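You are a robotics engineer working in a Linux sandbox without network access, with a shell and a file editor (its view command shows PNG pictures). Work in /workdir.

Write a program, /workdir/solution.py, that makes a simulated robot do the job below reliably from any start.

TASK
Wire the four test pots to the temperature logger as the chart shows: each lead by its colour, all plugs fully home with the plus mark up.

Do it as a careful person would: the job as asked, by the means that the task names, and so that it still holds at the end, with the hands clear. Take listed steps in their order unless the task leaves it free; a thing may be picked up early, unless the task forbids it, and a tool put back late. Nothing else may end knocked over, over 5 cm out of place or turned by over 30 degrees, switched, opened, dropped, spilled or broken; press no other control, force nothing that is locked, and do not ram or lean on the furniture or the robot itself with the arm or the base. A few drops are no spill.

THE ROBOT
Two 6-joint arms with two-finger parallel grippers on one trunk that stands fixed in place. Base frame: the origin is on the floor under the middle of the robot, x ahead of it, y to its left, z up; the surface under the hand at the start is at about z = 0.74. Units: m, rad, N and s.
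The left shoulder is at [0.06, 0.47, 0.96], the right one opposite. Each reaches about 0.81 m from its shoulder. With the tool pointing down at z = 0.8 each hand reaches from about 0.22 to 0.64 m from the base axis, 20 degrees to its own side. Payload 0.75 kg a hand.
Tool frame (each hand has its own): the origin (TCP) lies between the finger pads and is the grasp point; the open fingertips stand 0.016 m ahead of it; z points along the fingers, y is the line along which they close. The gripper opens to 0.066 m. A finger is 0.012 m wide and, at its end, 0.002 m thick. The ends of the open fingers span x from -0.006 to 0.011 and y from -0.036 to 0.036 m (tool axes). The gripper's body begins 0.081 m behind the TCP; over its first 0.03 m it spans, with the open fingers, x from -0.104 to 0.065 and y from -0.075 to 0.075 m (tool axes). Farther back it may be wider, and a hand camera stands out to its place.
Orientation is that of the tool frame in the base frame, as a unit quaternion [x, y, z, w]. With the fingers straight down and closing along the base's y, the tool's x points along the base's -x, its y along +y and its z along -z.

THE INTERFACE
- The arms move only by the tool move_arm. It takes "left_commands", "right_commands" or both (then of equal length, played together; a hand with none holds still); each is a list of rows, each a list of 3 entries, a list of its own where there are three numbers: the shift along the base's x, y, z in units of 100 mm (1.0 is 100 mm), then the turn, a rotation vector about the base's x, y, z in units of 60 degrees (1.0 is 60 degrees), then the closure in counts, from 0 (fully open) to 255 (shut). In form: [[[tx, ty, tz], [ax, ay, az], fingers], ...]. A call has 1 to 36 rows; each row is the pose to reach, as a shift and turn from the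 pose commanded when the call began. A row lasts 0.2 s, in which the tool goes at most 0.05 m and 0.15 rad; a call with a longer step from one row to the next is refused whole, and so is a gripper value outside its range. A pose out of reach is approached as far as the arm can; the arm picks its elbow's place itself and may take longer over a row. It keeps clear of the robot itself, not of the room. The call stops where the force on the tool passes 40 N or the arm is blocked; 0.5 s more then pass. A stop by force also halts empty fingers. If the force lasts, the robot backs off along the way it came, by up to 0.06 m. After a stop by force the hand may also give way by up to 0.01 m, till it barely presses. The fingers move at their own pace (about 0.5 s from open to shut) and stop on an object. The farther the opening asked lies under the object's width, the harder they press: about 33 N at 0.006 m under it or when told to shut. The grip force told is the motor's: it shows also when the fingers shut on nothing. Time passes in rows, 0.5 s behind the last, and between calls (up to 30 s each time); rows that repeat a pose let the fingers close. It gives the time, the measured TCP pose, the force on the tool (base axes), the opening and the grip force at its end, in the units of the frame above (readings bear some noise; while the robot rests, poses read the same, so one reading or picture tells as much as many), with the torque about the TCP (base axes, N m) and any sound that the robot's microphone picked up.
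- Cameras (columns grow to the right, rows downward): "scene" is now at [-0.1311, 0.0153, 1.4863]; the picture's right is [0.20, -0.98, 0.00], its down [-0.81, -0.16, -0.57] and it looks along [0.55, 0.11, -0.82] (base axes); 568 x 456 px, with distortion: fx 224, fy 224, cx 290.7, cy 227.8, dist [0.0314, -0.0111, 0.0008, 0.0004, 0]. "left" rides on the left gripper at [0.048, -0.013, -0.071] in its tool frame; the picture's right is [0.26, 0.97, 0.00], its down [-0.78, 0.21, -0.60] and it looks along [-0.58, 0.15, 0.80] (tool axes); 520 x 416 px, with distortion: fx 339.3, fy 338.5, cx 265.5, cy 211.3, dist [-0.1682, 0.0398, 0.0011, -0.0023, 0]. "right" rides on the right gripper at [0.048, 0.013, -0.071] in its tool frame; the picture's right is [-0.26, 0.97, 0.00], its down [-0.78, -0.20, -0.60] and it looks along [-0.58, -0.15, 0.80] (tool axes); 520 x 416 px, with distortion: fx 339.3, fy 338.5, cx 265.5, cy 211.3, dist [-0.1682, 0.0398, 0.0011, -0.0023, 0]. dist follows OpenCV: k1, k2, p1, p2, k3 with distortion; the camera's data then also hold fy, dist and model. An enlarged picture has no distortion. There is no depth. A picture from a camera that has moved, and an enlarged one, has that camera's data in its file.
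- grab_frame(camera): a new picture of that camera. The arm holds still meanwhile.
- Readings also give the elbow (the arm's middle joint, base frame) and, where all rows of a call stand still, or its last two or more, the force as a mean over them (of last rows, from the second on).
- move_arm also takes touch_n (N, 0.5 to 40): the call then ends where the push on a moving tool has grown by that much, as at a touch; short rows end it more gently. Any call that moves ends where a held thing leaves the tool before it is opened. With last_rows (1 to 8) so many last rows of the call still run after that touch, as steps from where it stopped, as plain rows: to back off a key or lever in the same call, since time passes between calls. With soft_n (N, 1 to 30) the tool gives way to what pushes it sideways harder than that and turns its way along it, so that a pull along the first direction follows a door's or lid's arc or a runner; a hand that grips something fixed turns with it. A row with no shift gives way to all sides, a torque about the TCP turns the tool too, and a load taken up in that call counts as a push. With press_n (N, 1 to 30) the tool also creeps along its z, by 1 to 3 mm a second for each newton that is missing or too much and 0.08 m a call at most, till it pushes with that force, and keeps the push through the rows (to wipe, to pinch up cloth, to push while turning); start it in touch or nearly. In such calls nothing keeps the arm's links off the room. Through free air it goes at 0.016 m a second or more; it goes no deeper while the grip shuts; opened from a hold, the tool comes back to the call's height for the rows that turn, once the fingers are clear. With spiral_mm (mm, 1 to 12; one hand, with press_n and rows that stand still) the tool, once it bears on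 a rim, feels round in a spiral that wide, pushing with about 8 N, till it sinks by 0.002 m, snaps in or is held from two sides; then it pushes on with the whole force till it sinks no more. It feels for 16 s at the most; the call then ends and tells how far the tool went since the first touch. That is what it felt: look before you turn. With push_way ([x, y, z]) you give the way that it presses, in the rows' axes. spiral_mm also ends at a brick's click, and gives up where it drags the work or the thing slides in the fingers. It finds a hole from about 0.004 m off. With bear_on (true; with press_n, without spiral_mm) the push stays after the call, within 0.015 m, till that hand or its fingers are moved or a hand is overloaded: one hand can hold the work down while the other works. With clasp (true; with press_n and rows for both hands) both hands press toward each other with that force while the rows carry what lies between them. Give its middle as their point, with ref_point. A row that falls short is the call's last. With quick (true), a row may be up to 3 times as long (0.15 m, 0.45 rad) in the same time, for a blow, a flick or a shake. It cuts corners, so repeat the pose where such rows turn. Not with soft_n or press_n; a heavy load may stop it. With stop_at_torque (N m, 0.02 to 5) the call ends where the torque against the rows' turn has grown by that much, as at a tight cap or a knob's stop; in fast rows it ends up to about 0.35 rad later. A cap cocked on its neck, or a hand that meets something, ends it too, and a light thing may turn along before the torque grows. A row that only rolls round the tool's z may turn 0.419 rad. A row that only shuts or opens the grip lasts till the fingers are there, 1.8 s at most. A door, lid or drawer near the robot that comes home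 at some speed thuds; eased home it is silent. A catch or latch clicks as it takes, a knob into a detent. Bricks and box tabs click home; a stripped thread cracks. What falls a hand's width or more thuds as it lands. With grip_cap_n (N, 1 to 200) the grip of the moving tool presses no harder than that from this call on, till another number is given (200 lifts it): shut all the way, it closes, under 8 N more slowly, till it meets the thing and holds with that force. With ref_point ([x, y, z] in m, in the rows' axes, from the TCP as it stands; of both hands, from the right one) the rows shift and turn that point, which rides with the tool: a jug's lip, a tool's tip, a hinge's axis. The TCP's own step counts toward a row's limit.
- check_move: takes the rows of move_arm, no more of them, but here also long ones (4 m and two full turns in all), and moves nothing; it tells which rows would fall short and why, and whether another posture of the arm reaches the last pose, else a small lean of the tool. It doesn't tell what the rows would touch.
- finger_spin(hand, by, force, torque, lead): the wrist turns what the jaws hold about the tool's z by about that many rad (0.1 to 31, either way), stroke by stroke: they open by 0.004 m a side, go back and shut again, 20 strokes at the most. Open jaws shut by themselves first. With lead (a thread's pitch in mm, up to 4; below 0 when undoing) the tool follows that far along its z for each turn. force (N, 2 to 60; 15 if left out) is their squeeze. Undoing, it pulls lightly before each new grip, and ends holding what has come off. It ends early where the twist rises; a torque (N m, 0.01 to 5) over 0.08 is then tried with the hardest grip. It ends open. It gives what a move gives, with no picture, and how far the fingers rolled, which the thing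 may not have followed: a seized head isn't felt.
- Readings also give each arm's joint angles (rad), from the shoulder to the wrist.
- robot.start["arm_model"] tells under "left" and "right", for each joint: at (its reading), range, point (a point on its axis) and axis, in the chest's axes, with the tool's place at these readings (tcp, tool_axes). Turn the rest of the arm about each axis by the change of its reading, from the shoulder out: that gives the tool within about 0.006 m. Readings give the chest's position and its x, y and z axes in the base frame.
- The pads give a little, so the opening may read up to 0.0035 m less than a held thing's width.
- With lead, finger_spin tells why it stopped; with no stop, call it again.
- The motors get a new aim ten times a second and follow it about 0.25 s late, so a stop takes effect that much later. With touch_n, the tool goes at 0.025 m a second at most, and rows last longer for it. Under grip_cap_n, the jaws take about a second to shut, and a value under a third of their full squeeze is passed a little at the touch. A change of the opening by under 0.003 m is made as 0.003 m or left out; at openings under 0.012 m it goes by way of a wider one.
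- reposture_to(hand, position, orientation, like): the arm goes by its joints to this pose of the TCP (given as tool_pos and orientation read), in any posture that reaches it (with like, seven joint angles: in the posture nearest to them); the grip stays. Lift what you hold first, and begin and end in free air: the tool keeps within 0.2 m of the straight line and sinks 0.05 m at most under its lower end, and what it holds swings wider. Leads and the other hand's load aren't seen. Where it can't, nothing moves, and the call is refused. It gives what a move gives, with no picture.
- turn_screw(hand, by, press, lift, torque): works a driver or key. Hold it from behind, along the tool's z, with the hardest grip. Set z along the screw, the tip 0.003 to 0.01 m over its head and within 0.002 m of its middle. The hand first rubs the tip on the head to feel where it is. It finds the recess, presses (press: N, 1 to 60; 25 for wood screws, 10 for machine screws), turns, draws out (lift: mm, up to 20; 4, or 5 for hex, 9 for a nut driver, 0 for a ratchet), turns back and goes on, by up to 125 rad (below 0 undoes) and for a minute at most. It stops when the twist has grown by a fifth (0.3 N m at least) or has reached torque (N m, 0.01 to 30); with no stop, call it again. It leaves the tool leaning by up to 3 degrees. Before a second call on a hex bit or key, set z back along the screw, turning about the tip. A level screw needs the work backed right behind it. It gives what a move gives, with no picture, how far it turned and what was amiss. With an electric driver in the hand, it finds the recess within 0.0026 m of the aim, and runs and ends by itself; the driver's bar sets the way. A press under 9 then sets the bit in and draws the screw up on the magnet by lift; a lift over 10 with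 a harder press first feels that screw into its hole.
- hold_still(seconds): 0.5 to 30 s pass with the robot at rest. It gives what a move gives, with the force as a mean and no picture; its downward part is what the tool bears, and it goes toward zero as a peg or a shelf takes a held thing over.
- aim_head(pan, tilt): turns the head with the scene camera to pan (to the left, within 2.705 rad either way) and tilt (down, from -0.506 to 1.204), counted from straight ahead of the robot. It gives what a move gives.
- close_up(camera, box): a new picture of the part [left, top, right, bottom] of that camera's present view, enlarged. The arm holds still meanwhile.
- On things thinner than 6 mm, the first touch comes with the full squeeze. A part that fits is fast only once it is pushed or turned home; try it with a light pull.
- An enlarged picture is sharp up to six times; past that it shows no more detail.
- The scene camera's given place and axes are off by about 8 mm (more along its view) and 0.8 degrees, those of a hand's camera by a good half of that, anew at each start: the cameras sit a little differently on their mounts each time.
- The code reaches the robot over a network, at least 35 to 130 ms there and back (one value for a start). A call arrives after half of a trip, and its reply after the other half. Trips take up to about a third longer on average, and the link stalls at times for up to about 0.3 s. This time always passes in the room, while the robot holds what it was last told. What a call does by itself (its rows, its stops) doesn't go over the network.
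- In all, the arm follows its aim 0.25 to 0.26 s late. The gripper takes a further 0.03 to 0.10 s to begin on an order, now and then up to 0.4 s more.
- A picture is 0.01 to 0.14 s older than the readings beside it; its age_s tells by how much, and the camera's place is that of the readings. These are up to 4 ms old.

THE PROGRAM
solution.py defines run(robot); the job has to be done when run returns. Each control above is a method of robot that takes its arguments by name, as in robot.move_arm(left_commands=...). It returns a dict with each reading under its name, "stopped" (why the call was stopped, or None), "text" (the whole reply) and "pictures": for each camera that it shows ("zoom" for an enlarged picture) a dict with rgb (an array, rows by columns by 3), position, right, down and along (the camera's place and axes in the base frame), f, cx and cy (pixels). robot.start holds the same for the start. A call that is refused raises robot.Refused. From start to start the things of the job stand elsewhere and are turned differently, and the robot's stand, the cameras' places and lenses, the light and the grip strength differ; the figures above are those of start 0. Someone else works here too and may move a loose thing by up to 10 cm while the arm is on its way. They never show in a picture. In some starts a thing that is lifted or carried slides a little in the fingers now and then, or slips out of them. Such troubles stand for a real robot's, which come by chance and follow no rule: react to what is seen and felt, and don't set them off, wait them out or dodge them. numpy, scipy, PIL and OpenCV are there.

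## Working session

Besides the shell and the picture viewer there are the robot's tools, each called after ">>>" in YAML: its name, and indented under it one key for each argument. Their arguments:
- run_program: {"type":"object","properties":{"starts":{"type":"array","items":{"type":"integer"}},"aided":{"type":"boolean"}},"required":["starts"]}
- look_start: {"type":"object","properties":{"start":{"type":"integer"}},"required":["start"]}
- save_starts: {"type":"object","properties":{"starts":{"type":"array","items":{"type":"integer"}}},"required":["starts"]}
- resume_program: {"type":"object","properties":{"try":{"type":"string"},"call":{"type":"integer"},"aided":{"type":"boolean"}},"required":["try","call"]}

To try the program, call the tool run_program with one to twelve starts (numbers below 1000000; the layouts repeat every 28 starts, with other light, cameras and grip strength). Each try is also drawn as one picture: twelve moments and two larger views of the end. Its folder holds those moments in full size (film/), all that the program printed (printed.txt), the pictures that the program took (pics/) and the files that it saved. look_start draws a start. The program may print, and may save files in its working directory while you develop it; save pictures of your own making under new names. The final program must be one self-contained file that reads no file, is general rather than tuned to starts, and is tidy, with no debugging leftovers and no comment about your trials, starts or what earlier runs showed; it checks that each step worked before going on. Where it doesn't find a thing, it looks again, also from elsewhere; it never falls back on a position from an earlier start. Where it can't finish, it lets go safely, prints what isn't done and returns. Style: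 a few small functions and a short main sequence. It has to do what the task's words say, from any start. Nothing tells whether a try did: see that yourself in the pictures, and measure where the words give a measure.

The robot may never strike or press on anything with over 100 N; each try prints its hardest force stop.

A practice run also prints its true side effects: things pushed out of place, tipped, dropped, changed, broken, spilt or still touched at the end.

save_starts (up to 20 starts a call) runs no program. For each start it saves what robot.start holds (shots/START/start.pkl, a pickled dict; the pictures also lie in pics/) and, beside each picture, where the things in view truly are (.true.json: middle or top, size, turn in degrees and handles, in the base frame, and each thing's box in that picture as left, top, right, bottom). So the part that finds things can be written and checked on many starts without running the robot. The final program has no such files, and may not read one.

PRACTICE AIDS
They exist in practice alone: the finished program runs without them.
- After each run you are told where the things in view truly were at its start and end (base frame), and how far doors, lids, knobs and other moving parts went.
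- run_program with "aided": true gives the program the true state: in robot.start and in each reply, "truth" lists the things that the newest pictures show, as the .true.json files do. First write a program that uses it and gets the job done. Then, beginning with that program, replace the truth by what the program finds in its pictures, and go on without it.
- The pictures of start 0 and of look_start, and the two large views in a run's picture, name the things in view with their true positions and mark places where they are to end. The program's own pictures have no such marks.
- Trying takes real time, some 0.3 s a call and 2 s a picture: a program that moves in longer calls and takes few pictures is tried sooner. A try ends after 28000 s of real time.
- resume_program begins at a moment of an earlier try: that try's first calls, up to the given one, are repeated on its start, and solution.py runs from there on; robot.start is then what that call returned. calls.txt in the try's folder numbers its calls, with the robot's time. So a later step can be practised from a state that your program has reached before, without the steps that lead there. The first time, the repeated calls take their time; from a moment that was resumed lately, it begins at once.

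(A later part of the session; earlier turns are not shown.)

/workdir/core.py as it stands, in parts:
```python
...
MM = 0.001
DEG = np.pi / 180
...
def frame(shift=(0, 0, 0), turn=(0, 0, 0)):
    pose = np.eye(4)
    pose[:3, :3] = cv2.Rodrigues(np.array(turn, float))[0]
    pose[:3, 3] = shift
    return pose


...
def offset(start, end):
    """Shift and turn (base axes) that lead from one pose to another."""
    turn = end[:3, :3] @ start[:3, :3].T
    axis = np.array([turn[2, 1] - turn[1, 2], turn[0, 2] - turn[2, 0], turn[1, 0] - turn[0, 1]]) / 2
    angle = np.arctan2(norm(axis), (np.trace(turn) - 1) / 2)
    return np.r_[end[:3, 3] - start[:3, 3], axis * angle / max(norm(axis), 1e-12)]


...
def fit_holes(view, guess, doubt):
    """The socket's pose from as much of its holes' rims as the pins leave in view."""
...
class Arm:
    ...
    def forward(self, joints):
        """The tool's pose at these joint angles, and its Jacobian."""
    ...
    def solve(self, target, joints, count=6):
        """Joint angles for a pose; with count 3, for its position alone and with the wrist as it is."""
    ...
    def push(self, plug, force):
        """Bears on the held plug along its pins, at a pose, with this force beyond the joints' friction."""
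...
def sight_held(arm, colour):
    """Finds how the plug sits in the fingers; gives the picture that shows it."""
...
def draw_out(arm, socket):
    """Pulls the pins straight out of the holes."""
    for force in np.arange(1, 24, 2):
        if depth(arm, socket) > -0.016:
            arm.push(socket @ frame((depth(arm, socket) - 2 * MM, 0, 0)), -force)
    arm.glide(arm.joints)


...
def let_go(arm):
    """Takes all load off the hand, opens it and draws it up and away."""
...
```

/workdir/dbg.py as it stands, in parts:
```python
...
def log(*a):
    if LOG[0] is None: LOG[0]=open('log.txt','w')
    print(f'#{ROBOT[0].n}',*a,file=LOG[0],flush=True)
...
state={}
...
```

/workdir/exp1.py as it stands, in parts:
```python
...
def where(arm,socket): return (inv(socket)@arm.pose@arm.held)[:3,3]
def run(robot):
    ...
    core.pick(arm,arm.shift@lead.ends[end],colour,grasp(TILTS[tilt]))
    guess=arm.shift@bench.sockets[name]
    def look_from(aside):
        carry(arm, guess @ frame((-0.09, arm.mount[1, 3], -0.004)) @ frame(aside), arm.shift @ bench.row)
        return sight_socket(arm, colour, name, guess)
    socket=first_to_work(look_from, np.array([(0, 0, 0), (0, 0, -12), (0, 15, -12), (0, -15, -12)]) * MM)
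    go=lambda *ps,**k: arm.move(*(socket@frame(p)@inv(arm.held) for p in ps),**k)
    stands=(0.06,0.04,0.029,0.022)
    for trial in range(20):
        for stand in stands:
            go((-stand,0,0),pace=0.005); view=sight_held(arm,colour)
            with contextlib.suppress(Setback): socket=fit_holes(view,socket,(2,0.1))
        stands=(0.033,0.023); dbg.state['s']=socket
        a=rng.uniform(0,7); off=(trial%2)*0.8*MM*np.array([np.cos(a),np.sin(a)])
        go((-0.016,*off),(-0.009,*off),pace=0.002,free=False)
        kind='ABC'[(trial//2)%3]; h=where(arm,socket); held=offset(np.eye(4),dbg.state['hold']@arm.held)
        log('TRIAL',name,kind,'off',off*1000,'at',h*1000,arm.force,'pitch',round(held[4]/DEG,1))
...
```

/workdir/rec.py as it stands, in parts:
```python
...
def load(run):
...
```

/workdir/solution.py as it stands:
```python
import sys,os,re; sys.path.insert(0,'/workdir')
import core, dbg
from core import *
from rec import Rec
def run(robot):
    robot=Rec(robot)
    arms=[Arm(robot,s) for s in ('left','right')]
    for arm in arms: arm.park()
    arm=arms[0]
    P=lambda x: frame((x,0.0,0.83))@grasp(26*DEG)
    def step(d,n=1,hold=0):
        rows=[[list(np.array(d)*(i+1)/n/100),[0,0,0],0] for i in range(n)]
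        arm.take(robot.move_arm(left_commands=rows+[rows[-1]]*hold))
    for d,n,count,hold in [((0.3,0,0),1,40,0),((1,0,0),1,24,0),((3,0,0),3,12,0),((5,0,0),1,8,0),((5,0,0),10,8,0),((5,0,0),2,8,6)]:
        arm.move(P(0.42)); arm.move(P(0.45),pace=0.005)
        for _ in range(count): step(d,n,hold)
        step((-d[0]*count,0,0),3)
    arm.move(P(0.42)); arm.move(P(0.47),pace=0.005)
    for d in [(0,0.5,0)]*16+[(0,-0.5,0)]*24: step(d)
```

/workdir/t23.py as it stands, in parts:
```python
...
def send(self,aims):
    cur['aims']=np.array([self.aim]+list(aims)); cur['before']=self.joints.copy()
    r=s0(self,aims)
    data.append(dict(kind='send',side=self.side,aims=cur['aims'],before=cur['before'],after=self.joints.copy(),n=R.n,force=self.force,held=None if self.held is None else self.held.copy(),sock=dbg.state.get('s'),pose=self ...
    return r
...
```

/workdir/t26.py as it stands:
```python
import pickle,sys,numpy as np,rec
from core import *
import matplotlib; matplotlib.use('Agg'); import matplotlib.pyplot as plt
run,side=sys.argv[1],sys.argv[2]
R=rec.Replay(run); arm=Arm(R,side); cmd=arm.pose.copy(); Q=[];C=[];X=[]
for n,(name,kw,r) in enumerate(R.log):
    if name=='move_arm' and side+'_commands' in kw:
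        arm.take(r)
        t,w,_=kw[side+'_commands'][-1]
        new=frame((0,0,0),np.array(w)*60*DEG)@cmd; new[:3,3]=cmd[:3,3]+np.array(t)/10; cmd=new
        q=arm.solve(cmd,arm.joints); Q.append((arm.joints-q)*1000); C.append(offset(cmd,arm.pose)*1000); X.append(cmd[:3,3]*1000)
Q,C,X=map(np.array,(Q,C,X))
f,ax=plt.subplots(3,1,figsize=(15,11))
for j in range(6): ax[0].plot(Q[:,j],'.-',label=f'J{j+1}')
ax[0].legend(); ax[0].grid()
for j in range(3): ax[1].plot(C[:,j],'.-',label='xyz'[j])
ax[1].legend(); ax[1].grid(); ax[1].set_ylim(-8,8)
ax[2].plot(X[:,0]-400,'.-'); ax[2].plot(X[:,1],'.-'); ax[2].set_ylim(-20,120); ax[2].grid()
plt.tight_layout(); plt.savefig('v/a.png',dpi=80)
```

View /workdir/v/a.png

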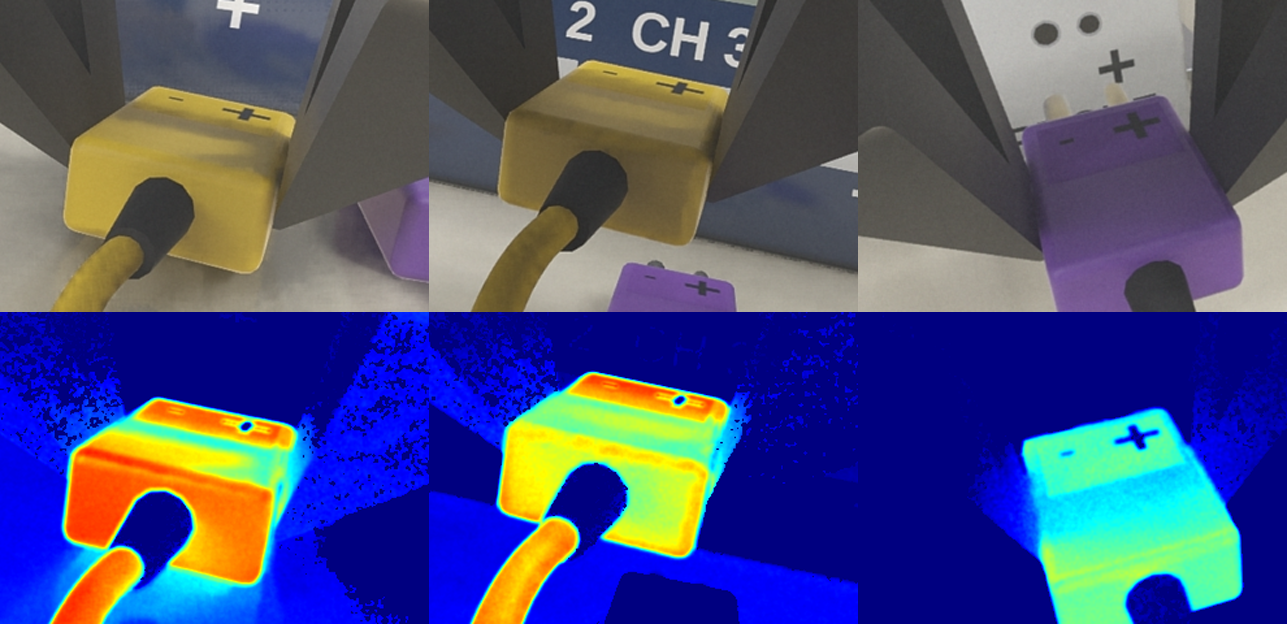

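```bash
cd /workdir && python3 - <<'E'
s=open('t26.py').read()
s=s.replace("import matplotlib; matplotlib.use('Agg'); import matplotlib.pyplot as plt\n","")
s=s[:s.index('f,ax=')]+'''
im=np.full((900,1500,3),255,np.uint8); cols=[(255,0,0),(0,160,0),(0,0,255),(0,200,200),(200,0,200),(120,120,120)]
def plot(V,y0,k):
    for v in range(-100,100,10 if k<10 else 1):
        if abs(v*k)<220: cv2.line(im,(0,y0-v*k),(1500,y0-v*k),(220,220,220) if v else (0,0,0),1)
    for j in range(V.shape[1]):
        p=np.c_[np.arange(len(V))*1480/len(V)+10,y0-np.clip(V[:,j]*k,-220,220)].astype(np.int32)
        cv2.polylines(im,[p],False,cols[j],1,cv2.LINE_AA)
        for q in p: cv2.circle(im,tuple(map(int,q)),2,cols[j],-1)
plot(Q,230,5); plot(C[:,:3],670,30)
cv2.imwrite('v/a.png',im)
'''
open('t26.py','w').write(s)
E
python3 t26.py 024_start50 left
```

```text
(no output)
```

View /workdir/v/a.png

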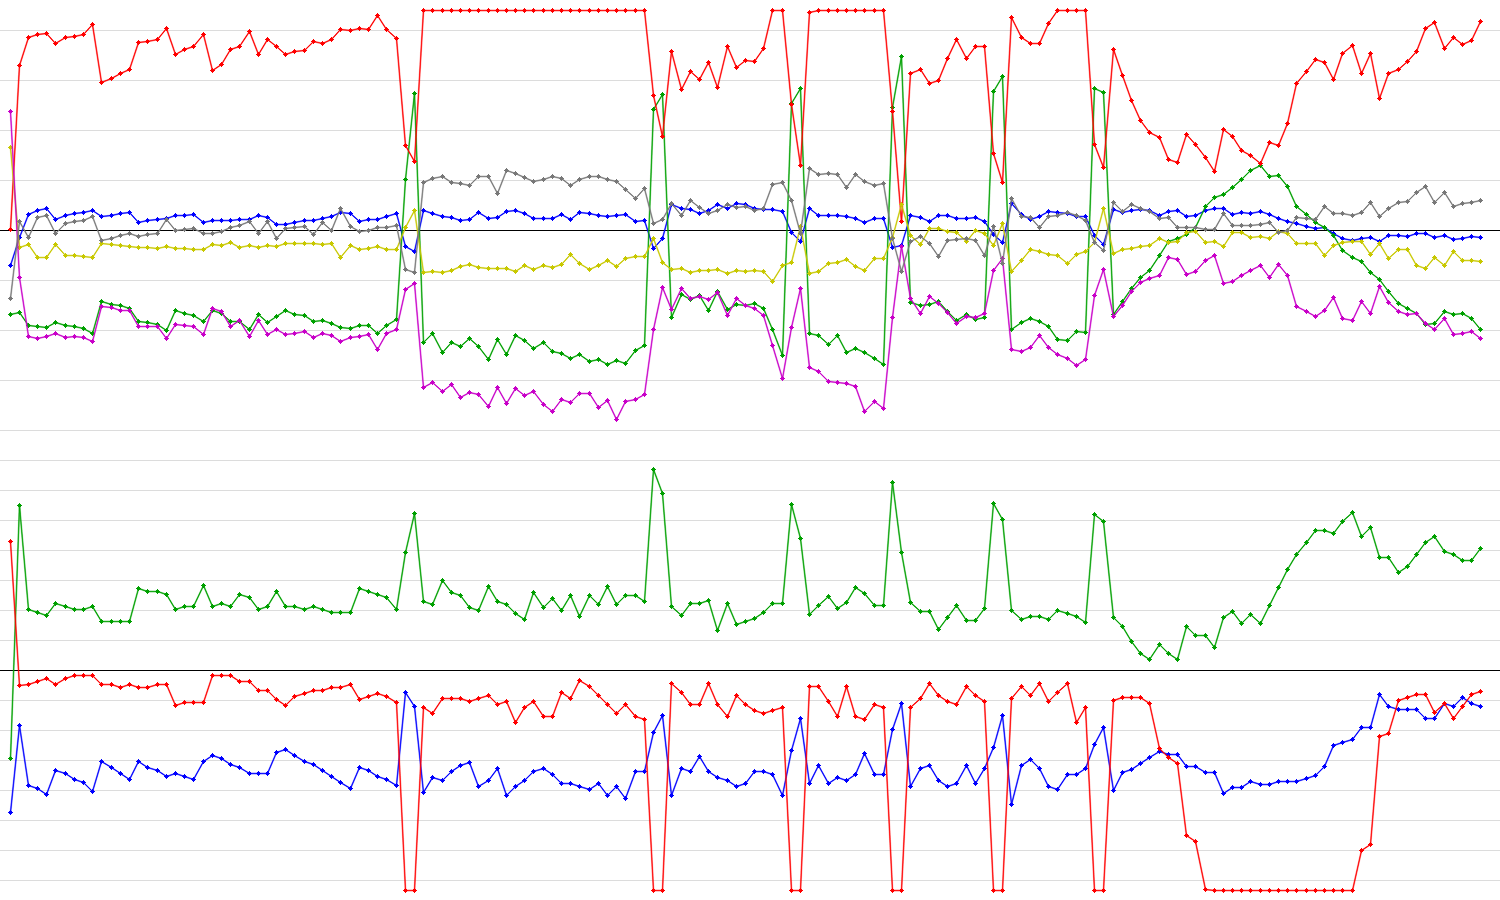

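```bash
cd /workdir && python3 - <<'E'
import rec,numpy as np
L=rec.load('024_start50')
for n in list(range(4,34))+list(range(48,62)):
    name,kw,r=L[n]
    print(n,len(kw.get('left_commands',[])),(np.array(r['left_tool_pos'])*1000).round(1),r['left_orientation'],np.delete((np.array(r['left_joint angles'])*1000).round().astype(int),2),(np.array(r['left_elbow'])*1000).round(1))
E
```

```text
4 9 [ 4.313e+02 -4.000e-01  8.427e+02] [0.003, 0.975, -0.001, 0.222] [1026  845 1037 -438 1056 1199] [ 197.  244. 1115.]
5 1 [ 4.315e+02 -5.000e-01  8.428e+02] [0.002, 0.975, -0.001, 0.223] [1026  845 1037 -438 1056 1199] [ 197.  244. 1115.]
6 1 [ 4.316e+02 -6.000e-01  8.429e+02] [0.002, 0.975, -0.001, 0.223] [1026  845 1035 -438 1056 1199] [ 197.1  244.1 1113.7]
7 1 [ 4.327e+02 -2.000e-01  8.427e+02] [0.002, 0.975, -0.001, 0.222] [1025  846 1035 -438 1058 1197] [ 197.1  244.1 1113.7]
8 1 [ 4.329e+02 -3.000e-01  8.429e+02] [0.002, 0.975, -0.001, 0.223] [1023  846 1033 -438 1058 1197] [ 197.1  244.1 1113.7]
9 1 [ 4.33e+02 -4.00e-01  8.43e+02] [0.002, 0.975, -0.001, 0.223] [1023  846 1033 -438 1058 1197] [ 198.   244.  1114.1]
10 1 [ 4.332e+02 -4.000e-01  8.430e+02] [0.002, 0.975, -0.001, 0.223] [1023  846 1031 -438 1058 1197] [ 198.   244.  1114.1]
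11 1 [ 4.332e+02 -3.000e-01  8.430e+02] [0.002, 0.975, -0.001, 0.223] [1023  848 1031 -436 1058 1197] [ 198.   244.  1114.1]
12 1 [ 4.345e+02 -8.000e-01  8.427e+02] [0.002, 0.975, 0.0, 0.222] [1021  852 1023 -436 1061 1192] [ 197.9  244.  1113.1]
13 1 [ 4.346e+02 -8.000e-01  8.427e+02] [0.002, 0.975, 0.0, 0.222] [1021  853 1023 -436 1061 1192] [ 197.9  244.  1113.1]
14 1 [ 4.347e+02 -8.000e-01  8.426e+02] [0.002, 0.975, 0.0, 0.222] [1021  853 1023 -436 1061 1192] [ 197.9  244.1 1112. ]
15 1 [ 4.348e+02 -8.000e-01  8.427e+02] [0.002, 0.975, 0.0, 0.222] [1021  853 1021 -436 1061 1192] [ 198.9  244.1 1112.1]
16 1 [4.357e+02 3.000e-01 8.426e+02] [0.002, 0.975, 0.0, 0.222] [1019  853 1021 -435 1061 1190] [ 198.9  244.1 1112.1]
17 1 [4.358e+02 2.000e-01 8.426e+02] [0.002, 0.975, 0.0, 0.222] [1019  853 1021 -435 1061 1190] [ 198.9  244.1 1112.1]
18 1 [4.360e+02 2.000e-01 8.427e+02] [0.002, 0.975, 0.0, 0.222] [1019  853 1019 -435 1061 1190] [ 198.9  244.1 1112.1]
19 1 [4.361e+02 1.000e-01 8.427e+02] [0.001, 0.975, -0.001, 0.222] [1018  855 1019 -435 1061 1190] [ 198.9  244.1 1112.1]
20 1 [ 4.365e+02 -4.000e-01  8.420e+02] [0.002, 0.975, 0.0, 0.222] [1018  857 1016 -435 1063 1189] [ 200.   243.9 1111.1]
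21 1 [ 4.367e+02 -3.000e-01  8.421e+02] [0.002, 0.975, 0.0, 0.222] [1018  857 1014 -435 1063 1189] [ 200.   243.9 1111.1]
22 1 [ 4.369e+02 -3.000e-01  8.421e+02] [0.002, 0.975, 0.0, 0.222] [1018  859 1014 -435 1063 1187] [ 200.   243.9 1111.1]
23 1 [4.378e+02 4.000e-01 8.421e+02] [0.002, 0.975, 0.0, 0.222] [1016  859 1014 -433 1063 1185] [ 200.   243.9 1111.1]
24 1 [ 4.383e+02 -3.000e-01  8.430e+02] [0.001, 0.975, 0.0, 0.222] [1016  859 1009 -433 1065 1185] [ 200.   243.9 1111.1]
25 1 [ 4.385e+02 -2.000e-01  8.430e+02] [0.001, 0.975, 0.0, 0.222] [1014  859 1009 -433 1065 1183] [ 200.   243.9 1111.1]
26 1 [ 4.386e+02 -3.000e-01  8.430e+02] [0.001, 0.975, -0.001, 0.222] [1014  860 1009 -433 1065 1183] [ 200.   243.9 1111.1]
27 1 [4.388e+02 1.000e-01 8.428e+02] [0.001, 0.975, 0.0, 0.222] [1014  860 1007 -433 1065 1183] [ 201.   244.1 1111. ]
28 1 [438.9   0.  842.8] [0.001, 0.975, -0.001, 0.222] [1014  860 1007 -433 1065 1183] [ 201.   244.1 1111. ]
29 1 [ 4.392e+02 -4.000e-01  8.425e+02] [0.002, 0.975, 0.0, 0.222] [1014  864 1004 -433 1066 1182] [ 201.  244. 1110.]
30 1 [ 4.395e+02 -3.000e-01  8.425e+02] [0.001, 0.975, -0.001, 0.222] [1014  864 1002 -433 1066 1182] [ 201.  244. 1110.]
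31 1 [4.405e+02 2.000e-01 8.422e+02] [0.002, 0.975, 0.0, 0.222] [1011  864 1002 -431 1066 1178] [ 202.1  244.1 1110.1]
32 1 [ 4.409e+02 -3.000e-01  8.420e+02] [0.001, 0.975, -0.001, 0.222] [1011  866  998 -431 1068 1178] [ 202.1  244.  1109.1]
33 1 [ 4.410e+02 -3.000e-01  8.423e+02] [0.001, 0.975, -0.001, 0.222] [1011  867  997 -431 1068 1178] [ 202.1  244.  1109.1]
48 1 [4.315e+02 8.000e-01 8.446e+02] [-0.002, 0.974, -0.003, 0.227] [1026  833 1054 -447 1045 1215] [ 196.1  245.9 1118.1]
49 1 [432.4   1.6 845.1] [-0.002, 0.974, -0.003, 0.227] [1025  834 1054 -447 1047 1213] [ 196.1  245.9 1118.1]
50 1 [433.7   1.2 845.1] [-0.002, 0.974, -0.003, 0.227] [1023  836 1047 -445 1047 1210] [ 196.9  246.  1117. ]
51 1 [434.9   1.1 845.1] [-0.002, 0.974, -0.004, 0.227] [1021  840 1042 -445 1049 1206] [ 197.   245.9 1116.1]
52 1 [4.36e+02 7.00e-01 8.45e+02] [-0.002, 0.974, -0.004, 0.227] [1019  843 1037 -443 1051 1204] [ 197.7  245.9 1115. ]
53 1 [4.362e+02 6.000e-01 8.451e+02] [-0.002, 0.974, -0.004, 0.227] [1019  843 1035 -443 1051 1203] [ 198.   245.1 1115. ]
54 1 [437.4   1.4 845.2] [-0.002, 0.974, -0.004, 0.227] [1018  843 1033 -443 1051 1201] [ 199.   246.1 1114.9]
55 1 [438.8   0.9 844.9] [-0.001, 0.974, -0.003, 0.227] [1016  850 1025 -442 1054 1196] [ 199.9  244.9 1113. ]
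56 1 [4.389e+02 8.000e-01 8.450e+02] [-0.002, 0.974, -0.004, 0.227] [1014  850 1023 -442 1054 1196] [ 199.9  244.9 1113. ]
57 1 [4.402e+02 5.000e-01 8.443e+02] [-0.002, 0.974, -0.003, 0.227] [1014  853 1016 -440 1056 1192] [ 199.8  245.  1112.1]
58 1 [4.414e+02 3.000e-01 8.448e+02] [-0.002, 0.974, -0.004, 0.227] [1011  857 1009 -438 1059 1189] [ 200.9  245.2 1111.1]
59 1 [442.7   1.2 845. ] [-0.002, 0.974, -0.003, 0.227] [1009  857 1009 -438 1059 1187] [ 202.   245.2 1111.1]
60 1 [4.438e+02 7.000e-01 8.445e+02] [-0.002, 0.974, -0.004, 0.227] [1007  860 1002 -436 1059 1183] [ 202.1  245.  1109.9]
61 1 [444.6   1.  844.5] [-0.002, 0.974, -0.004, 0.227] [1005  862 1000 -436 1061 1182] [ 203.1  244.9 1109.9]
```

```bash
cd /workdir && python3 - <<'E'
s=open('exp1.py').read()
i=s.index("    for trial in range(20):")
s=s[:i]+'''    def nudge(shift):
        arm.send([arm.solve(frame(socket[:3,:3]@shift)@arm.forward(arm.aim)[0],arm.aim)])
    for trial in range(12):
      try:
        for stand in stands:
            go((-stand,0,0),pace=0.005); view=sight_held(arm,colour)
            with contextlib.suppress(Setback): socket=fit_holes(view,socket,(2,0.1))
        stands=(0.045,0.032,0.024); dbg.state['s']=socket
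        kind='EFG'[(trial+i)%3]; step,gain,search={'E':(1.5,0.6,0),'F':(1.5,0.6,0.8),'G':(1.5,0.35,0.5)}[kind]
        h=where(arm,socket); held=offset(np.eye(4),dbg.state['hold']@arm.held)
        log('TRIAL',name,kind,'off',np.zeros(2),'at',h*1000,arm.force,'pitch',round(held[4]/DEG,1))
        stalls=0
        for n in range(16):
            if h[0]>-0.0115 or stalls>5: break
            target=search*MM*(stalls>0)*np.array([np.sin(2.2*(stalls-1)),np.cos(2.2*(stalls-1))])
            nudge(np.r_[step*MM,(gain if not stalls else 0.9)*(target-h[1:])])
            last,h=h,where(arm,socket); log('NUDGE',n,h*1000,arm.force)
            stalls+=h[0]>-0.0155 and h[0]-last[0]<0.6*MM
        if h[0]>-0.0132:
            for f in (3,6,9):
                if h[0]<-0.009:
                    arm.push(socket @ frame((h[0] + MM, 0, 0)), f); h=where(arm,socket)
            log('NUDGE',99,h*1000,arm.force)
        if 'snap' in arm.heard: break
        draw_out(arm,socket)
      except Setback as e: log('SETBACK',e)
    let_go(arm)
'''
open('exp4.py','w').write(s)
E
cp exp4.py solution.py; rm -rf claims
```

```text
(no output)
```

>>> run_program:
  starts: [22,50,78,106,134,162,190]

```text
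start 22: the program ran to its end; ended at 323 s after 300 calls; force stops 0; side effects: none; picture: runs/025_start22/film.png
truly, at the start (base frame, m): yellow lead middle [0.313, 0.22, 0.742]; yellow plug middle [0.424, 0.208, 0.746], turned -115.0 degrees; yellow plug middle [0.395, 0.144, 0.746], turned -115.0 degrees; green lead middle [0.34, -0.273, 0.742]; green plug middle [0.427, -0.204, 0.746], turned -70.0 degrees; green plug middle [0.451, -0.27, 0.746], turned -70.0 degrees; orange lead middle [0.328, 0.428, 0.742]; orange plug middle [0.439, 0.437, 0.746], turned -104.0 degrees; orange plug middle [0.422, 0.369, 0.746], turned -104.0 degrees; purple lead middle [0.341, -0.056, 0.742]; purple plug middle [0.453, -0.063, 0.746], turned -112.0 degrees; purple plug middle [0.427, -0.128, 0.746], turned -112.0 degrees
truly, at the end (base frame, m): yellow lead middle [0.313, 0.22, 0.742]; yellow plug middle [0.424, 0.208, 0.746], turned -115.0 degrees; yellow plug middle [0.395, 0.144, 0.746], turned -115.0 degrees; green lead middle [0.34, -0.273, 0.742]; green plug middle [0.427, -0.204, 0.746], turned -70.0 degrees; green plug middle [0.451, -0.27, 0.746], turned -70.0 degrees; orange lead middle [0.328, 0.428, 0.742]; orange plug middle [0.439, 0.437, 0.746], turned -104.0 degrees; orange plug middle [0.422, 0.369, 0.746], turned -104.0 degrees; purple lead middle [0.355, -0.01, 0.742]; purple plug middle [0.494, 0.033, 0.746], turned -88.0 degrees; purple plug middle [0.427, -0.127, 0.746], turned -125.0 degrees

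start 50: the program ran to its end; ended at 326 s after 322 calls; force stops 0; side effects: none; picture: runs/025_start50/film.png
truly, at the start (base frame, m): yellow lead middle [0.313, 0.22, 0.742]; yellow plug middle [0.424, 0.208, 0.746], turned -115.0 degrees; yellow plug middle [0.395, 0.144, 0.746], turned -115.0 degrees; green lead middle [0.34, -0.273, 0.742]; green plug middle [0.427, -0.204, 0.746], turned -70.0 degrees; green plug middle [0.451, -0.27, 0.746], turned -70.0 degrees; orange lead middle [0.328, 0.428, 0.742]; orange plug middle [0.439, 0.437, 0.746], turned -104.0 degrees; orange plug middle [0.422, 0.369, 0.746], turned -104.0 degrees; purple lead middle [0.341, -0.056, 0.742]; purple plug middle [0.453, -0.063, 0.746], turned -112.0 degrees; purple plug middle [0.427, -0.128, 0.746], turned -112.0 degrees
truly, at the end (base frame, m): yellow lead middle [0.343, 0.288, 0.747]; yellow plug middle [0.491, 0.339, 0.748], turned -84.0 degrees; yellow plug middle [0.396, 0.146, 0.746], turned -137.0 degrees; green lead middle [0.34, -0.273, 0.742]; green plug middle [0.427, -0.204, 0.746], turned -70.0 degrees; green plug middle [0.451, -0.27, 0.746], turned -70.0 degrees; orange lead middle [0.328, 0.428, 0.742]; orange plug middle [0.439, 0.437, 0.746], turned -104.0 degrees; orange plug middle [0.422, 0.369, 0.746], turned -104.0 degrees; purple lead middle [0.341, -0.056, 0.742]; purple plug middle [0.453, -0.063, 0.746], turned -112.0 degrees; purple plug middle [0.427, -0.128, 0.746], turned -112.0 degrees

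start 78: the program ran to its end; ended at 304 s after 321 calls; force stops 2, the hardest at 40 N; side effects: none; picture: runs/025_start78/film.png
truly, at the start (base frame, m): yellow lead middle [0.313, 0.22, 0.742]; yellow plug middle [0.424, 0.208, 0.746], turned -115.0 degrees; yellow plug middle [0.395, 0.144, 0.746], turned -115.0 degrees; green lead middle [0.34, -0.273, 0.742]; green plug middle [0.427, -0.204, 0.746], turned -70.0 degrees; green plug middle [0.451, -0.27, 0.746], turned -70.0 degrees; orange lead middle [0.327, 0.428, 0.742]; orange plug middle [0.439, 0.437, 0.746], turned -104.0 degrees; orange plug middle [0.422, 0.369, 0.746], turned -104.0 degrees; purple lead middle [0.341, -0.056, 0.742]; purple plug middle [0.453, -0.063, 0.746], turned -112.0 degrees; purple plug middle [0.427, -0.128, 0.746], turned -112.0 degrees
truly, at the end (base frame, m): yellow lead middle [0.35, 0.062, 0.745]; yellow plug middle [0.425, 0.201, 0.746], turned -45.0 degrees; yellow plug middle [0.483, -0.011, 0.746], turned -103.0 degrees; green lead middle [0.34, -0.273, 0.742]; green plug middle [0.427, -0.204, 0.746], turned -70.0 degrees; green plug middle [0.451, -0.27, 0.746], turned -70.0 degrees; orange lead middle [0.327, 0.428, 0.742]; orange plug middle [0.439, 0.437, 0.746], turned -104.0 degrees; orange plug middle [0.422, 0.369, 0.746], turned -104.0 degrees; purple lead middle [0.341, -0.056, 0.742]; purple plug middle [0.453, -0.063, 0.746], turned -112.0 degrees; purple plug middle [0.427, -0.128, 0.746], turned -112.0 degrees

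start 106: the program ran to its end; ended at 302 s after 313 calls; force stops 0; side effects: none; picture: runs/025_start106/film.png
truly, at the start (base frame, m): yellow lead middle [0.313, 0.22, 0.742]; yellow plug middle [0.424, 0.208, 0.746], turned -115.0 degrees; yellow plug middle [0.395, 0.144, 0.746], turned -115.0 degrees; green lead middle [0.34, -0.273, 0.742]; green plug middle [0.427, -0.204, 0.746], turned -70.0 degrees; green plug middle [0.451, -0.27, 0.746], turned -70.0 degrees; orange lead middle [0.327, 0.428, 0.742]; orange plug middle [0.439, 0.437, 0.746], turned -104.0 degrees; orange plug middle [0.422, 0.369, 0.746], turned -104.0 degrees; purple lead middle [0.341, -0.056, 0.742]; purple plug middle [0.453, -0.063, 0.746], turned -112.0 degrees; purple plug middle [0.427, -0.128, 0.746], turned -112.0 degrees
truly, at the end (base frame, m): yellow lead middle [0.313, 0.22, 0.742]; yellow plug middle [0.424, 0.208, 0.746], turned -115.0 degrees; yellow plug middle [0.395, 0.144, 0.746], turned -115.0 degrees; green lead middle [0.339, -0.276, 0.742]; green plug middle [0.426, -0.204, 0.746], turned -70.0 degrees; green plug middle [0.451, -0.27, 0.746], turned -70.0 degrees; orange lead middle [0.327, 0.428, 0.742]; orange plug middle [0.439, 0.437, 0.746], turned -104.0 degrees; orange plug middle [0.422, 0.369, 0.746], turned -104.0 degrees; purple lead middle [0.367, -0.105, 0.742]; purple plug middle [0.453, -0.064, 0.746], turned -100.0 degrees; purple plug middle [0.494, -0.159, 0.746], turned -98.0 degrees

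start 134: the program ran to its end; ended at 310 s after 306 calls; force stops 0; side effects: none; picture: runs/025_start134/film.png
truly, at the start (base frame, m): yellow lead middle [0.313, 0.22, 0.742]; yellow plug middle [0.424, 0.208, 0.746], turned -115.0 degrees; yellow plug middle [0.395, 0.144, 0.746], turned -115.0 degrees; green lead middle [0.34, -0.273, 0.742]; green plug middle [0.427, -0.204, 0.746], turned -70.0 degrees; green plug middle [0.451, -0.27, 0.746], turned -70.0 degrees; orange lead middle [0.328, 0.428, 0.742]; orange plug middle [0.439, 0.437, 0.746], turned -104.0 degrees; orange plug middle [0.422, 0.369, 0.746], turned -104.0 degrees; purple lead middle [0.341, -0.056, 0.742]; purple plug middle [0.453, -0.063, 0.746], turned -112.0 degrees; purple plug middle [0.427, -0.128, 0.746], turned -112.0 degrees
truly, at the end (base frame, m): yellow lead middle [0.351, 0.154, 0.742]; yellow plug middle [0.425, 0.206, 0.746], turned -93.0 degrees; yellow plug middle [0.492, 0.107, 0.746], turned -98.0 degrees; green lead middle [0.34, -0.273, 0.742]; green plug middle [0.427, -0.204, 0.746], turned -70.0 degrees; green plug middle [0.451, -0.27, 0.746], turned -70.0 degrees; orange lead middle [0.328, 0.428, 0.742]; orange plug middle [0.439, 0.437, 0.746], turned -104.0 degrees; orange plug middle [0.422, 0.369, 0.746], turned -104.0 degrees; purple lead middle [0.341, -0.056, 0.742]; purple plug middle [0.453, -0.063, 0.746], turned -112.0 degrees; purple plug middle [0.427, -0.128, 0.746], turned -112.0 degrees

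start 162: the program ran to its end; ended at 310 s after 318 calls; force stops 0; side effects: none; picture: runs/025_start162/film.png
truly, at the start (base frame, m): yellow lead middle [0.313, 0.22, 0.742]; yellow plug middle [0.424, 0.208, 0.746], turned -115.0 degrees; yellow plug middle [0.395, 0.144, 0.746], turned -115.0 degrees; green lead middle [0.34, -0.273, 0.742]; green plug middle [0.427, -0.204, 0.746], turned -70.0 degrees; green plug middle [0.451, -0.27, 0.746], turned -70.0 degrees; orange lead middle [0.328, 0.428, 0.742]; orange plug middle [0.439, 0.437, 0.746], turned -104.0 degrees; orange plug middle [0.422, 0.369, 0.746], turned -104.0 degrees; purple lead middle [0.341, -0.056, 0.742]; purple plug middle [0.453, -0.063, 0.746], turned -112.0 degrees; purple plug middle [0.427, -0.128, 0.746], turned -112.0 degrees
truly, at the end (base frame, m): yellow lead middle [0.313, 0.22, 0.742]; yellow plug middle [0.424, 0.208, 0.746], turned -115.0 degrees; yellow plug middle [0.395, 0.144, 0.746], turned -115.0 degrees; green lead middle [0.34, -0.273, 0.742]; green plug middle [0.427, -0.204, 0.746], turned -70.0 degrees; green plug middle [0.451, -0.27, 0.746], turned -70.0 degrees; orange lead middle [0.328, 0.428, 0.742]; orange plug middle [0.439, 0.437, 0.746], turned -104.0 degrees; orange plug middle [0.422, 0.369, 0.746], turned -104.0 degrees; purple lead middle [0.346, -0.052, 0.742]; purple plug middle [0.473, -0.037, 0.746], turned -99.0 degrees; purple plug middle [0.427, -0.128, 0.746], turned -111.0 degrees

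start 190: the program ran to its end; ended at 269 s after 267 calls; force stops 4, the hardest at 40 N; side effects: none; picture: runs/025_start190/film.png
truly, at the start (base frame, m): yellow lead middle [0.313, 0.22, 0.742]; yellow plug middle [0.424, 0.208, 0.746], turned -115.0 degrees; yellow plug middle [0.395, 0.144, 0.746], turned -115.0 degrees; green lead middle [0.34, -0.273, 0.742]; green plug middle [0.427, -0.204, 0.746], turned -70.0 degrees; green plug middle [0.451, -0.27, 0.746], turned -70.0 degrees; orange lead middle [0.328, 0.428, 0.742]; orange plug middle [0.439, 0.437, 0.746], turned -104.0 degrees; orange plug middle [0.422, 0.369, 0.746], turned -104.0 degrees; purple lead middle [0.341, -0.056, 0.742]; purple plug middle [0.453, -0.063, 0.746], turned -112.0 degrees; purple plug middle [0.427, -0.128, 0.746], turned -112.0 degrees
truly, at the end (base frame, m): yellow lead middle [0.33, 0.222, 0.742]; yellow plug middle [0.465, 0.218, 0.746], turned -105.0 degrees; yellow plug middle [0.395, 0.144, 0.746], turned -115.0 degrees; green lead middle [0.34, -0.273, 0.742]; green plug middle [0.427, -0.204, 0.746], turned -70.0 degrees; green plug middle [0.451, -0.27, 0.746], turned -70.0 degrees; orange lead middle [0.328, 0.428, 0.742]; orange plug middle [0.439, 0.437, 0.746], turned -104.0 degrees; orange plug middle [0.422, 0.369, 0.746], turned -104.0 degrees; purple lead middle [0.341, -0.056, 0.742]; purple plug middle [0.453, -0.063, 0.746], turned -112.0 degrees; purple plug middle [0.427, -0.128, 0.746], turned -112.0 degrees
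```

```bash
cd /workdir && cat > a25.py <<'E'
import re,glob,sys,numpy as np
nums=lambda s:[float(x) for x in re.findall(r'-?\d+\.?\d*',s)]
S={}
for d in sorted(glob.glob(f'runs/{sys.argv[1]}_*')):
    L=open(d+'/log.txt').read().splitlines()
    print(d,[l for l in L if 'CASE' in l]); T=[]
    for l in L:
        if 'TRIAL' in l: v=nums(l.split('off')[1]); T.append([l.split()[4],v[8],[]])
        if 'NUDGE' in l: T[-1][2].append(nums(l.split('NUDGE')[1]))
        if 'SETBACK' in l and T: T[-1][0]+='!'
    for k,p,P in T:
        if not P: continue
        near=[v for v in P if v[1]>-17.2]
        ok=P[-1][1]>-11.3
        S.setdefault(k[0],[]).append(ok)
        if len(sys.argv)>2 or not ok: print(k,p,'OK' if ok else 'NO',' '.join(f"{'P' if v[0]==99 else ''}({v[1]:.1f},{v[2]:.1f},{v[3]:.1f})" for v in near))
    print('  ',''.join('+' if P and P[-1][1]>-11.3 else '-' for k,p,P in T),[p for k,p,P in T][-1])
print({k:f'{sum(v)}/{len(v)}' for k,v in S.items()})
E
python3 a25.py 025; python3 a25.py 025 v | sed -n 2,14p
```

```text
runs/025_start106 ['#20 CASE pot 3 right']
G -8.1 NO (-15.0,-0.6,-1.2) (-15.1,-0.3,-1.2) (-13.9,0.5,0.1) (-13.9,0.5,0.1) (-13.8,0.5,0.1) (-13.7,0.7,0.1) (-13.6,0.7,0.0) (-13.6,0.9,-0.8)
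   ++++++++-+++ -10.4
runs/025_start134 ['#20 CASE CH 1 left']
F 0.6 NO (-16.5,0.3,-0.4) (-15.4,0.2,0.1) (-14.5,-0.5,0.0) (-14.2,-0.7,0.2) (-14.1,-0.7,0.2) (-14.1,-0.9,-0.1) (-14.2,-1.1,-0.2) (-14.1,-0.9,-0.2) (-14.1,-0.9,-0.1)
F 0.3 NO (-16.3,0.7,-0.1) (-15.0,-0.2,0.1) (-14.2,-0.5,0.2) (-14.2,-0.6,0.3) (-14.2,-0.6,0.2) (-14.1,-0.5,0.2) (-14.0,-0.6,0.2) (-14.0,-0.6,0.1) (-14.1,-0.7,-0.1)
G -0.6 NO (-16.1,-0.7,0.1) (-15.0,-0.8,-0.1) (-14.8,-0.7,0.2) (-14.7,-0.8,0.2) (-14.7,-0.8,0.2) (-14.6,-0.8,0.1) (-14.4,-0.6,0.2) (-14.4,-0.5,0.1)
F -0.9 NO (-15.7,-0.3,0.6) (-14.5,-0.4,-0.0) (-14.2,-0.6,0.0) (-14.2,-0.6,0.1) (-14.1,-0.6,0.1) (-14.1,-0.8,0.0) (-14.1,-0.8,-0.0) (-14.0,-0.9,-0.1)
G -1.1 NO (-16.5,0.0,-0.0) (-15.2,-0.9,0.4) (-14.3,-0.2,0.4) (-14.0,-0.6,0.4) (-14.1,-0.6,0.5) (-14.0,-0.5,0.5) (-13.9,-0.7,0.4) (-13.9,-0.6,0.3) (-13.9,-0.7,-0.8)
E -3.9 NO (-17.0,0.3,-0.1) (-15.8,0.1,-0.8) (-14.7,0.3,-0.1) (-13.9,-0.7,0.4) (-13.9,-0.8,0.4) (-13.8,-0.7,0.3) (-13.8,-0.8,0.3) (-13.7,-0.8,0.3) (-13.7,-0.8,0.3) (-13.5,-0.6,-0.3)
G -5.2 NO (-16.8,0.4,-0.3) (-15.6,0.3,0.4) (-14.1,-0.5,0.5) (-13.9,-0.7,0.5) (-13.8,-0.8,0.4) (-13.9,-0.8,0.4) (-13.9,-0.6,0.6) (-14.0,-0.6,0.5) (-13.7,-0.5,0.0)
   +-++--+---+- -5.2
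runs/025_start162 ['#20 CASE CH 4 right']
   ++++++++++++ -4.9
runs/025_start190 ['#20 CASE pot 2 left']
E -1.5 NO (-16.1,-0.3,-0.4) (-15.1,0.2,-0.7) (-14.4,-0.5,-0.2) (-14.1,-0.6,-0.1) (-14.1,-0.5,-0.1) (-14.1,-0.6,-0.0) (-14.2,-0.6,-0.2) (-13.9,-0.5,-0.7) (-13.8,-0.4,-1.1)
F -4.1 NO (-15.9,-0.2,0.4) (-14.9,-0.8,-0.1) (-14.7,-0.8,-0.1) (-14.8,-0.7,0.0) (-14.6,-0.7,-0.0) (-14.5,-0.6,-0.0) (-14.3,-0.9,0.0) (-14.1,-0.9,-0.9)
G -6.4 NO (-17.1,0.6,-1.0) (-15.4,-0.5,-0.2) (-14.8,-0.4,0.0) (-14.4,-0.8,0.5) (-14.3,-0.7,0.4) (-14.1,-0.7,0.4) (-14.0,-0.7,0.1) (-14.0,-0.6,-0.1)
F -7.5 NO (-15.5,-0.6,-0.4) (-15.2,-0.8,-0.0) (-14.6,-0.9,0.4) (-14.5,-0.9,0.3) (-14.4,-0.8,0.4) (-14.3,-0.9,0.5) (-14.3,-0.8,0.1)
E -9.6 NO (-16.5,0.2,0.3) (-15.3,0.1,-0.5) (-14.6,0.3,-0.4) (-14.2,-0.4,0.0) (-14.0,-0.6,0.2) (-14.0,-0.7,0.2) (-13.9,-0.6,0.2) (-13.7,-0.4,-0.1) (-13.3,-0.5,-2.1)
F! -14.6 NO (-16.1,-0.2,0.0) (-14.9,-0.1,0.2) (-14.3,-0.4,0.2) (-13.9,-0.5,0.4) (-14.0,-0.6,0.4) (-14.0,-0.9,0.4) (-14.1,-0.9,0.4)
G! -14.6 NO (-16.9,-0.5,0.7) (-15.2,-0.9,0.8) (-14.0,-0.5,0.6) (-14.1,-0.4,0.6) (-14.7,-1.0,1.2)
E!! -14.6 NO (-16.3,0.1,0.2) (-14.2,-0.2,0.2) (-13.5,-0.1,0.5) (-13.4,-0.2,0.5) (-13.5,-0.3,0.5) (-13.6,-0.4,0.6)
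   +---+-+---- -14.6
runs/025_start22 ['#20 CASE CH 2 left']
   ++++++++++++ -1.9
runs/025_start50 ['#20 CASE pot 1 left']
   ++++++++++++ 0.5
runs/025_start78 ['#20 CASE CH 3 left']
G -2.4 NO (-16.0,0.3,-0.7) (-14.7,0.4,-0.3) (-13.9,-0.5,0.4) (-13.6,-0.6,0.2) (-13.5,-0.7,0.2) (-13.4,-0.7,0.2) (-13.4,-0.8,0.2) (-13.4,-0.8,0.1) (-13.4,-0.7,-0.2)
G -5.7 NO (-15.9,0.9,-0.1) (-14.9,-0.3,0.2) (-14.2,-0.7,-0.3) (-14.1,-0.8,-0.3) (-14.1,-0.7,-0.3) (-14.2,-0.7,-0.3) (-14.1,-0.7,-0.4) (-14.1,-0.7,-0.4) (-14.0,-0.7,-0.3)
G! -5.9 NO (-16.1,0.9,0.3) (-15.4,-0.1,-0.8) (-13.4,0.1,-0.2) (-13.3,0.1,-0.1) (-13.3,0.0,-0.2) (-13.2,0.0,-0.2) (-13.3,-0.1,-0.1) (-13.4,-0.1,-0.3)
E! -6.2 NO (-16.5,0.8,-0.2) (-15.4,-0.0,0.2) (-13.9,0.0,-0.3) (-13.8,0.0,-0.3) (-13.8,0.2,-0.2) (-13.8,0.0,-0.2) (-13.5,-0.3,-0.2) (-13.5,-0.3,-0.1)
F -6.6 NO (-16.0,0.1,0.0) (-14.9,-0.4,-0.3) (-14.9,-0.5,-0.3) (-14.9,-0.4,-0.3) (-14.8,-0.4,-0.3) (-14.7,-0.5,-0.3) (-14.8,-0.4,-0.3) (-14.8,-0.4,-0.3)
   ++-++-++---+ -7.7
{'E': '23/28', 'F': '20/27', 'G': '19/28'}
E -1.9 OK (-16.4,-0.1,-0.7) (-15.0,-1.3,-0.0) (-13.8,-0.1,0.3) (-12.6,0.7,0.3) (-11.5,0.7,0.4) (-10.6,0.9,0.2) P(-7.9,1.1,0.2)
F -3.5 OK (-16.6,0.4,-0.7) (-14.8,0.0,-0.0) (-13.8,0.5,0.6) (-13.0,0.7,0.8) (-11.9,0.9,0.8) (-10.9,1.1,0.8) P(-8.2,1.0,0.8)
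G -4.5 OK (-16.3,-1.1,-1.2) (-14.8,0.1,-0.7) (-13.4,0.5,0.4) (-13.2,0.7,0.4) (-11.6,0.5,0.7) (-11.5,0.5,0.7) (-10.0,0.7,0.5) P(-6.3,0.6,0.7)
E -4.6 OK (-15.3,0.2,1.1) (-14.6,-0.8,-0.0) (-13.9,-0.4,-0.2) (-13.4,0.4,0.4) (-13.2,0.5,0.4) (-12.9,0.8,-0.5) (-10.0,0.7,-0.2) P(-7.6,0.4,-0.1)
F -6.5 OK (-16.3,-0.2,0.8) (-14.9,-0.0,-0.8) (-13.6,0.0,0.4) (-12.4,0.9,0.8) (-11.6,0.7,0.8) (-10.8,0.9,0.4) P(-8.5,0.3,0.7)
G -6.6 OK (-16.4,0.2,0.2) (-14.8,-0.2,-0.2) (-13.3,0.4,0.8) (-13.0,0.5,0.9) (-12.3,0.6,0.7) (-11.2,0.6,0.7) P(-7.8,0.6,0.6)
E -7.9 OK (-16.0,-0.1,0.6) (-14.5,-0.1,0.0) (-13.5,0.8,0.2) (-13.0,0.7,0.5) (-12.2,0.4,0.6) (-11.7,0.4,0.6) (-11.2,0.5,0.4) P(-8.5,0.3,0.3)
F -7.9 OK (-16.3,0.3,-1.1) (-15.2,0.5,0.1) (-14.3,0.0,-0.3) (-12.5,0.8,0.4) (-12.2,0.8,0.4) (-12.0,0.7,0.5) (-10.7,0.7,0.5) P(-8.8,0.6,0.5)
G -8.1 NO (-15.0,-0.6,-1.2) (-15.1,-0.3,-1.2) (-13.9,0.5,0.1) (-13.9,0.5,0.1) (-13.8,0.5,0.1) (-13.7,0.7,0.1) (-13.6,0.7,0.0) (-13.6,0.9,-0.8)
E -10.2 OK (-15.4,0.3,0.7) (-14.5,-0.4,-0.3) (-14.1,0.2,-0.2) (-12.6,0.8,0.6) (-11.4,0.8,0.3) P(-8.5,0.5,0.5)
F -10.3 OK (-16.3,0.5,0.1) (-14.2,1.0,0.5) (-14.0,1.0,0.3) (-14.0,1.0,0.3) (-14.0,1.0,0.4) (-12.1,0.4,0.7) (-10.8,0.4,0.6) P(-9.0,0.2,0.6)
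G -10.4 OK (-17.0,1.0,-0.5) (-15.6,1.2,0.4) (-14.4,0.5,0.5) (-13.1,0.1,0.7) (-12.2,0.5,0.8) (-11.9,0.5,0.9) (-11.1,0.5,0.7) P(-8.3,0.4,0.8)
   ++++++++-+++ -10.4
```

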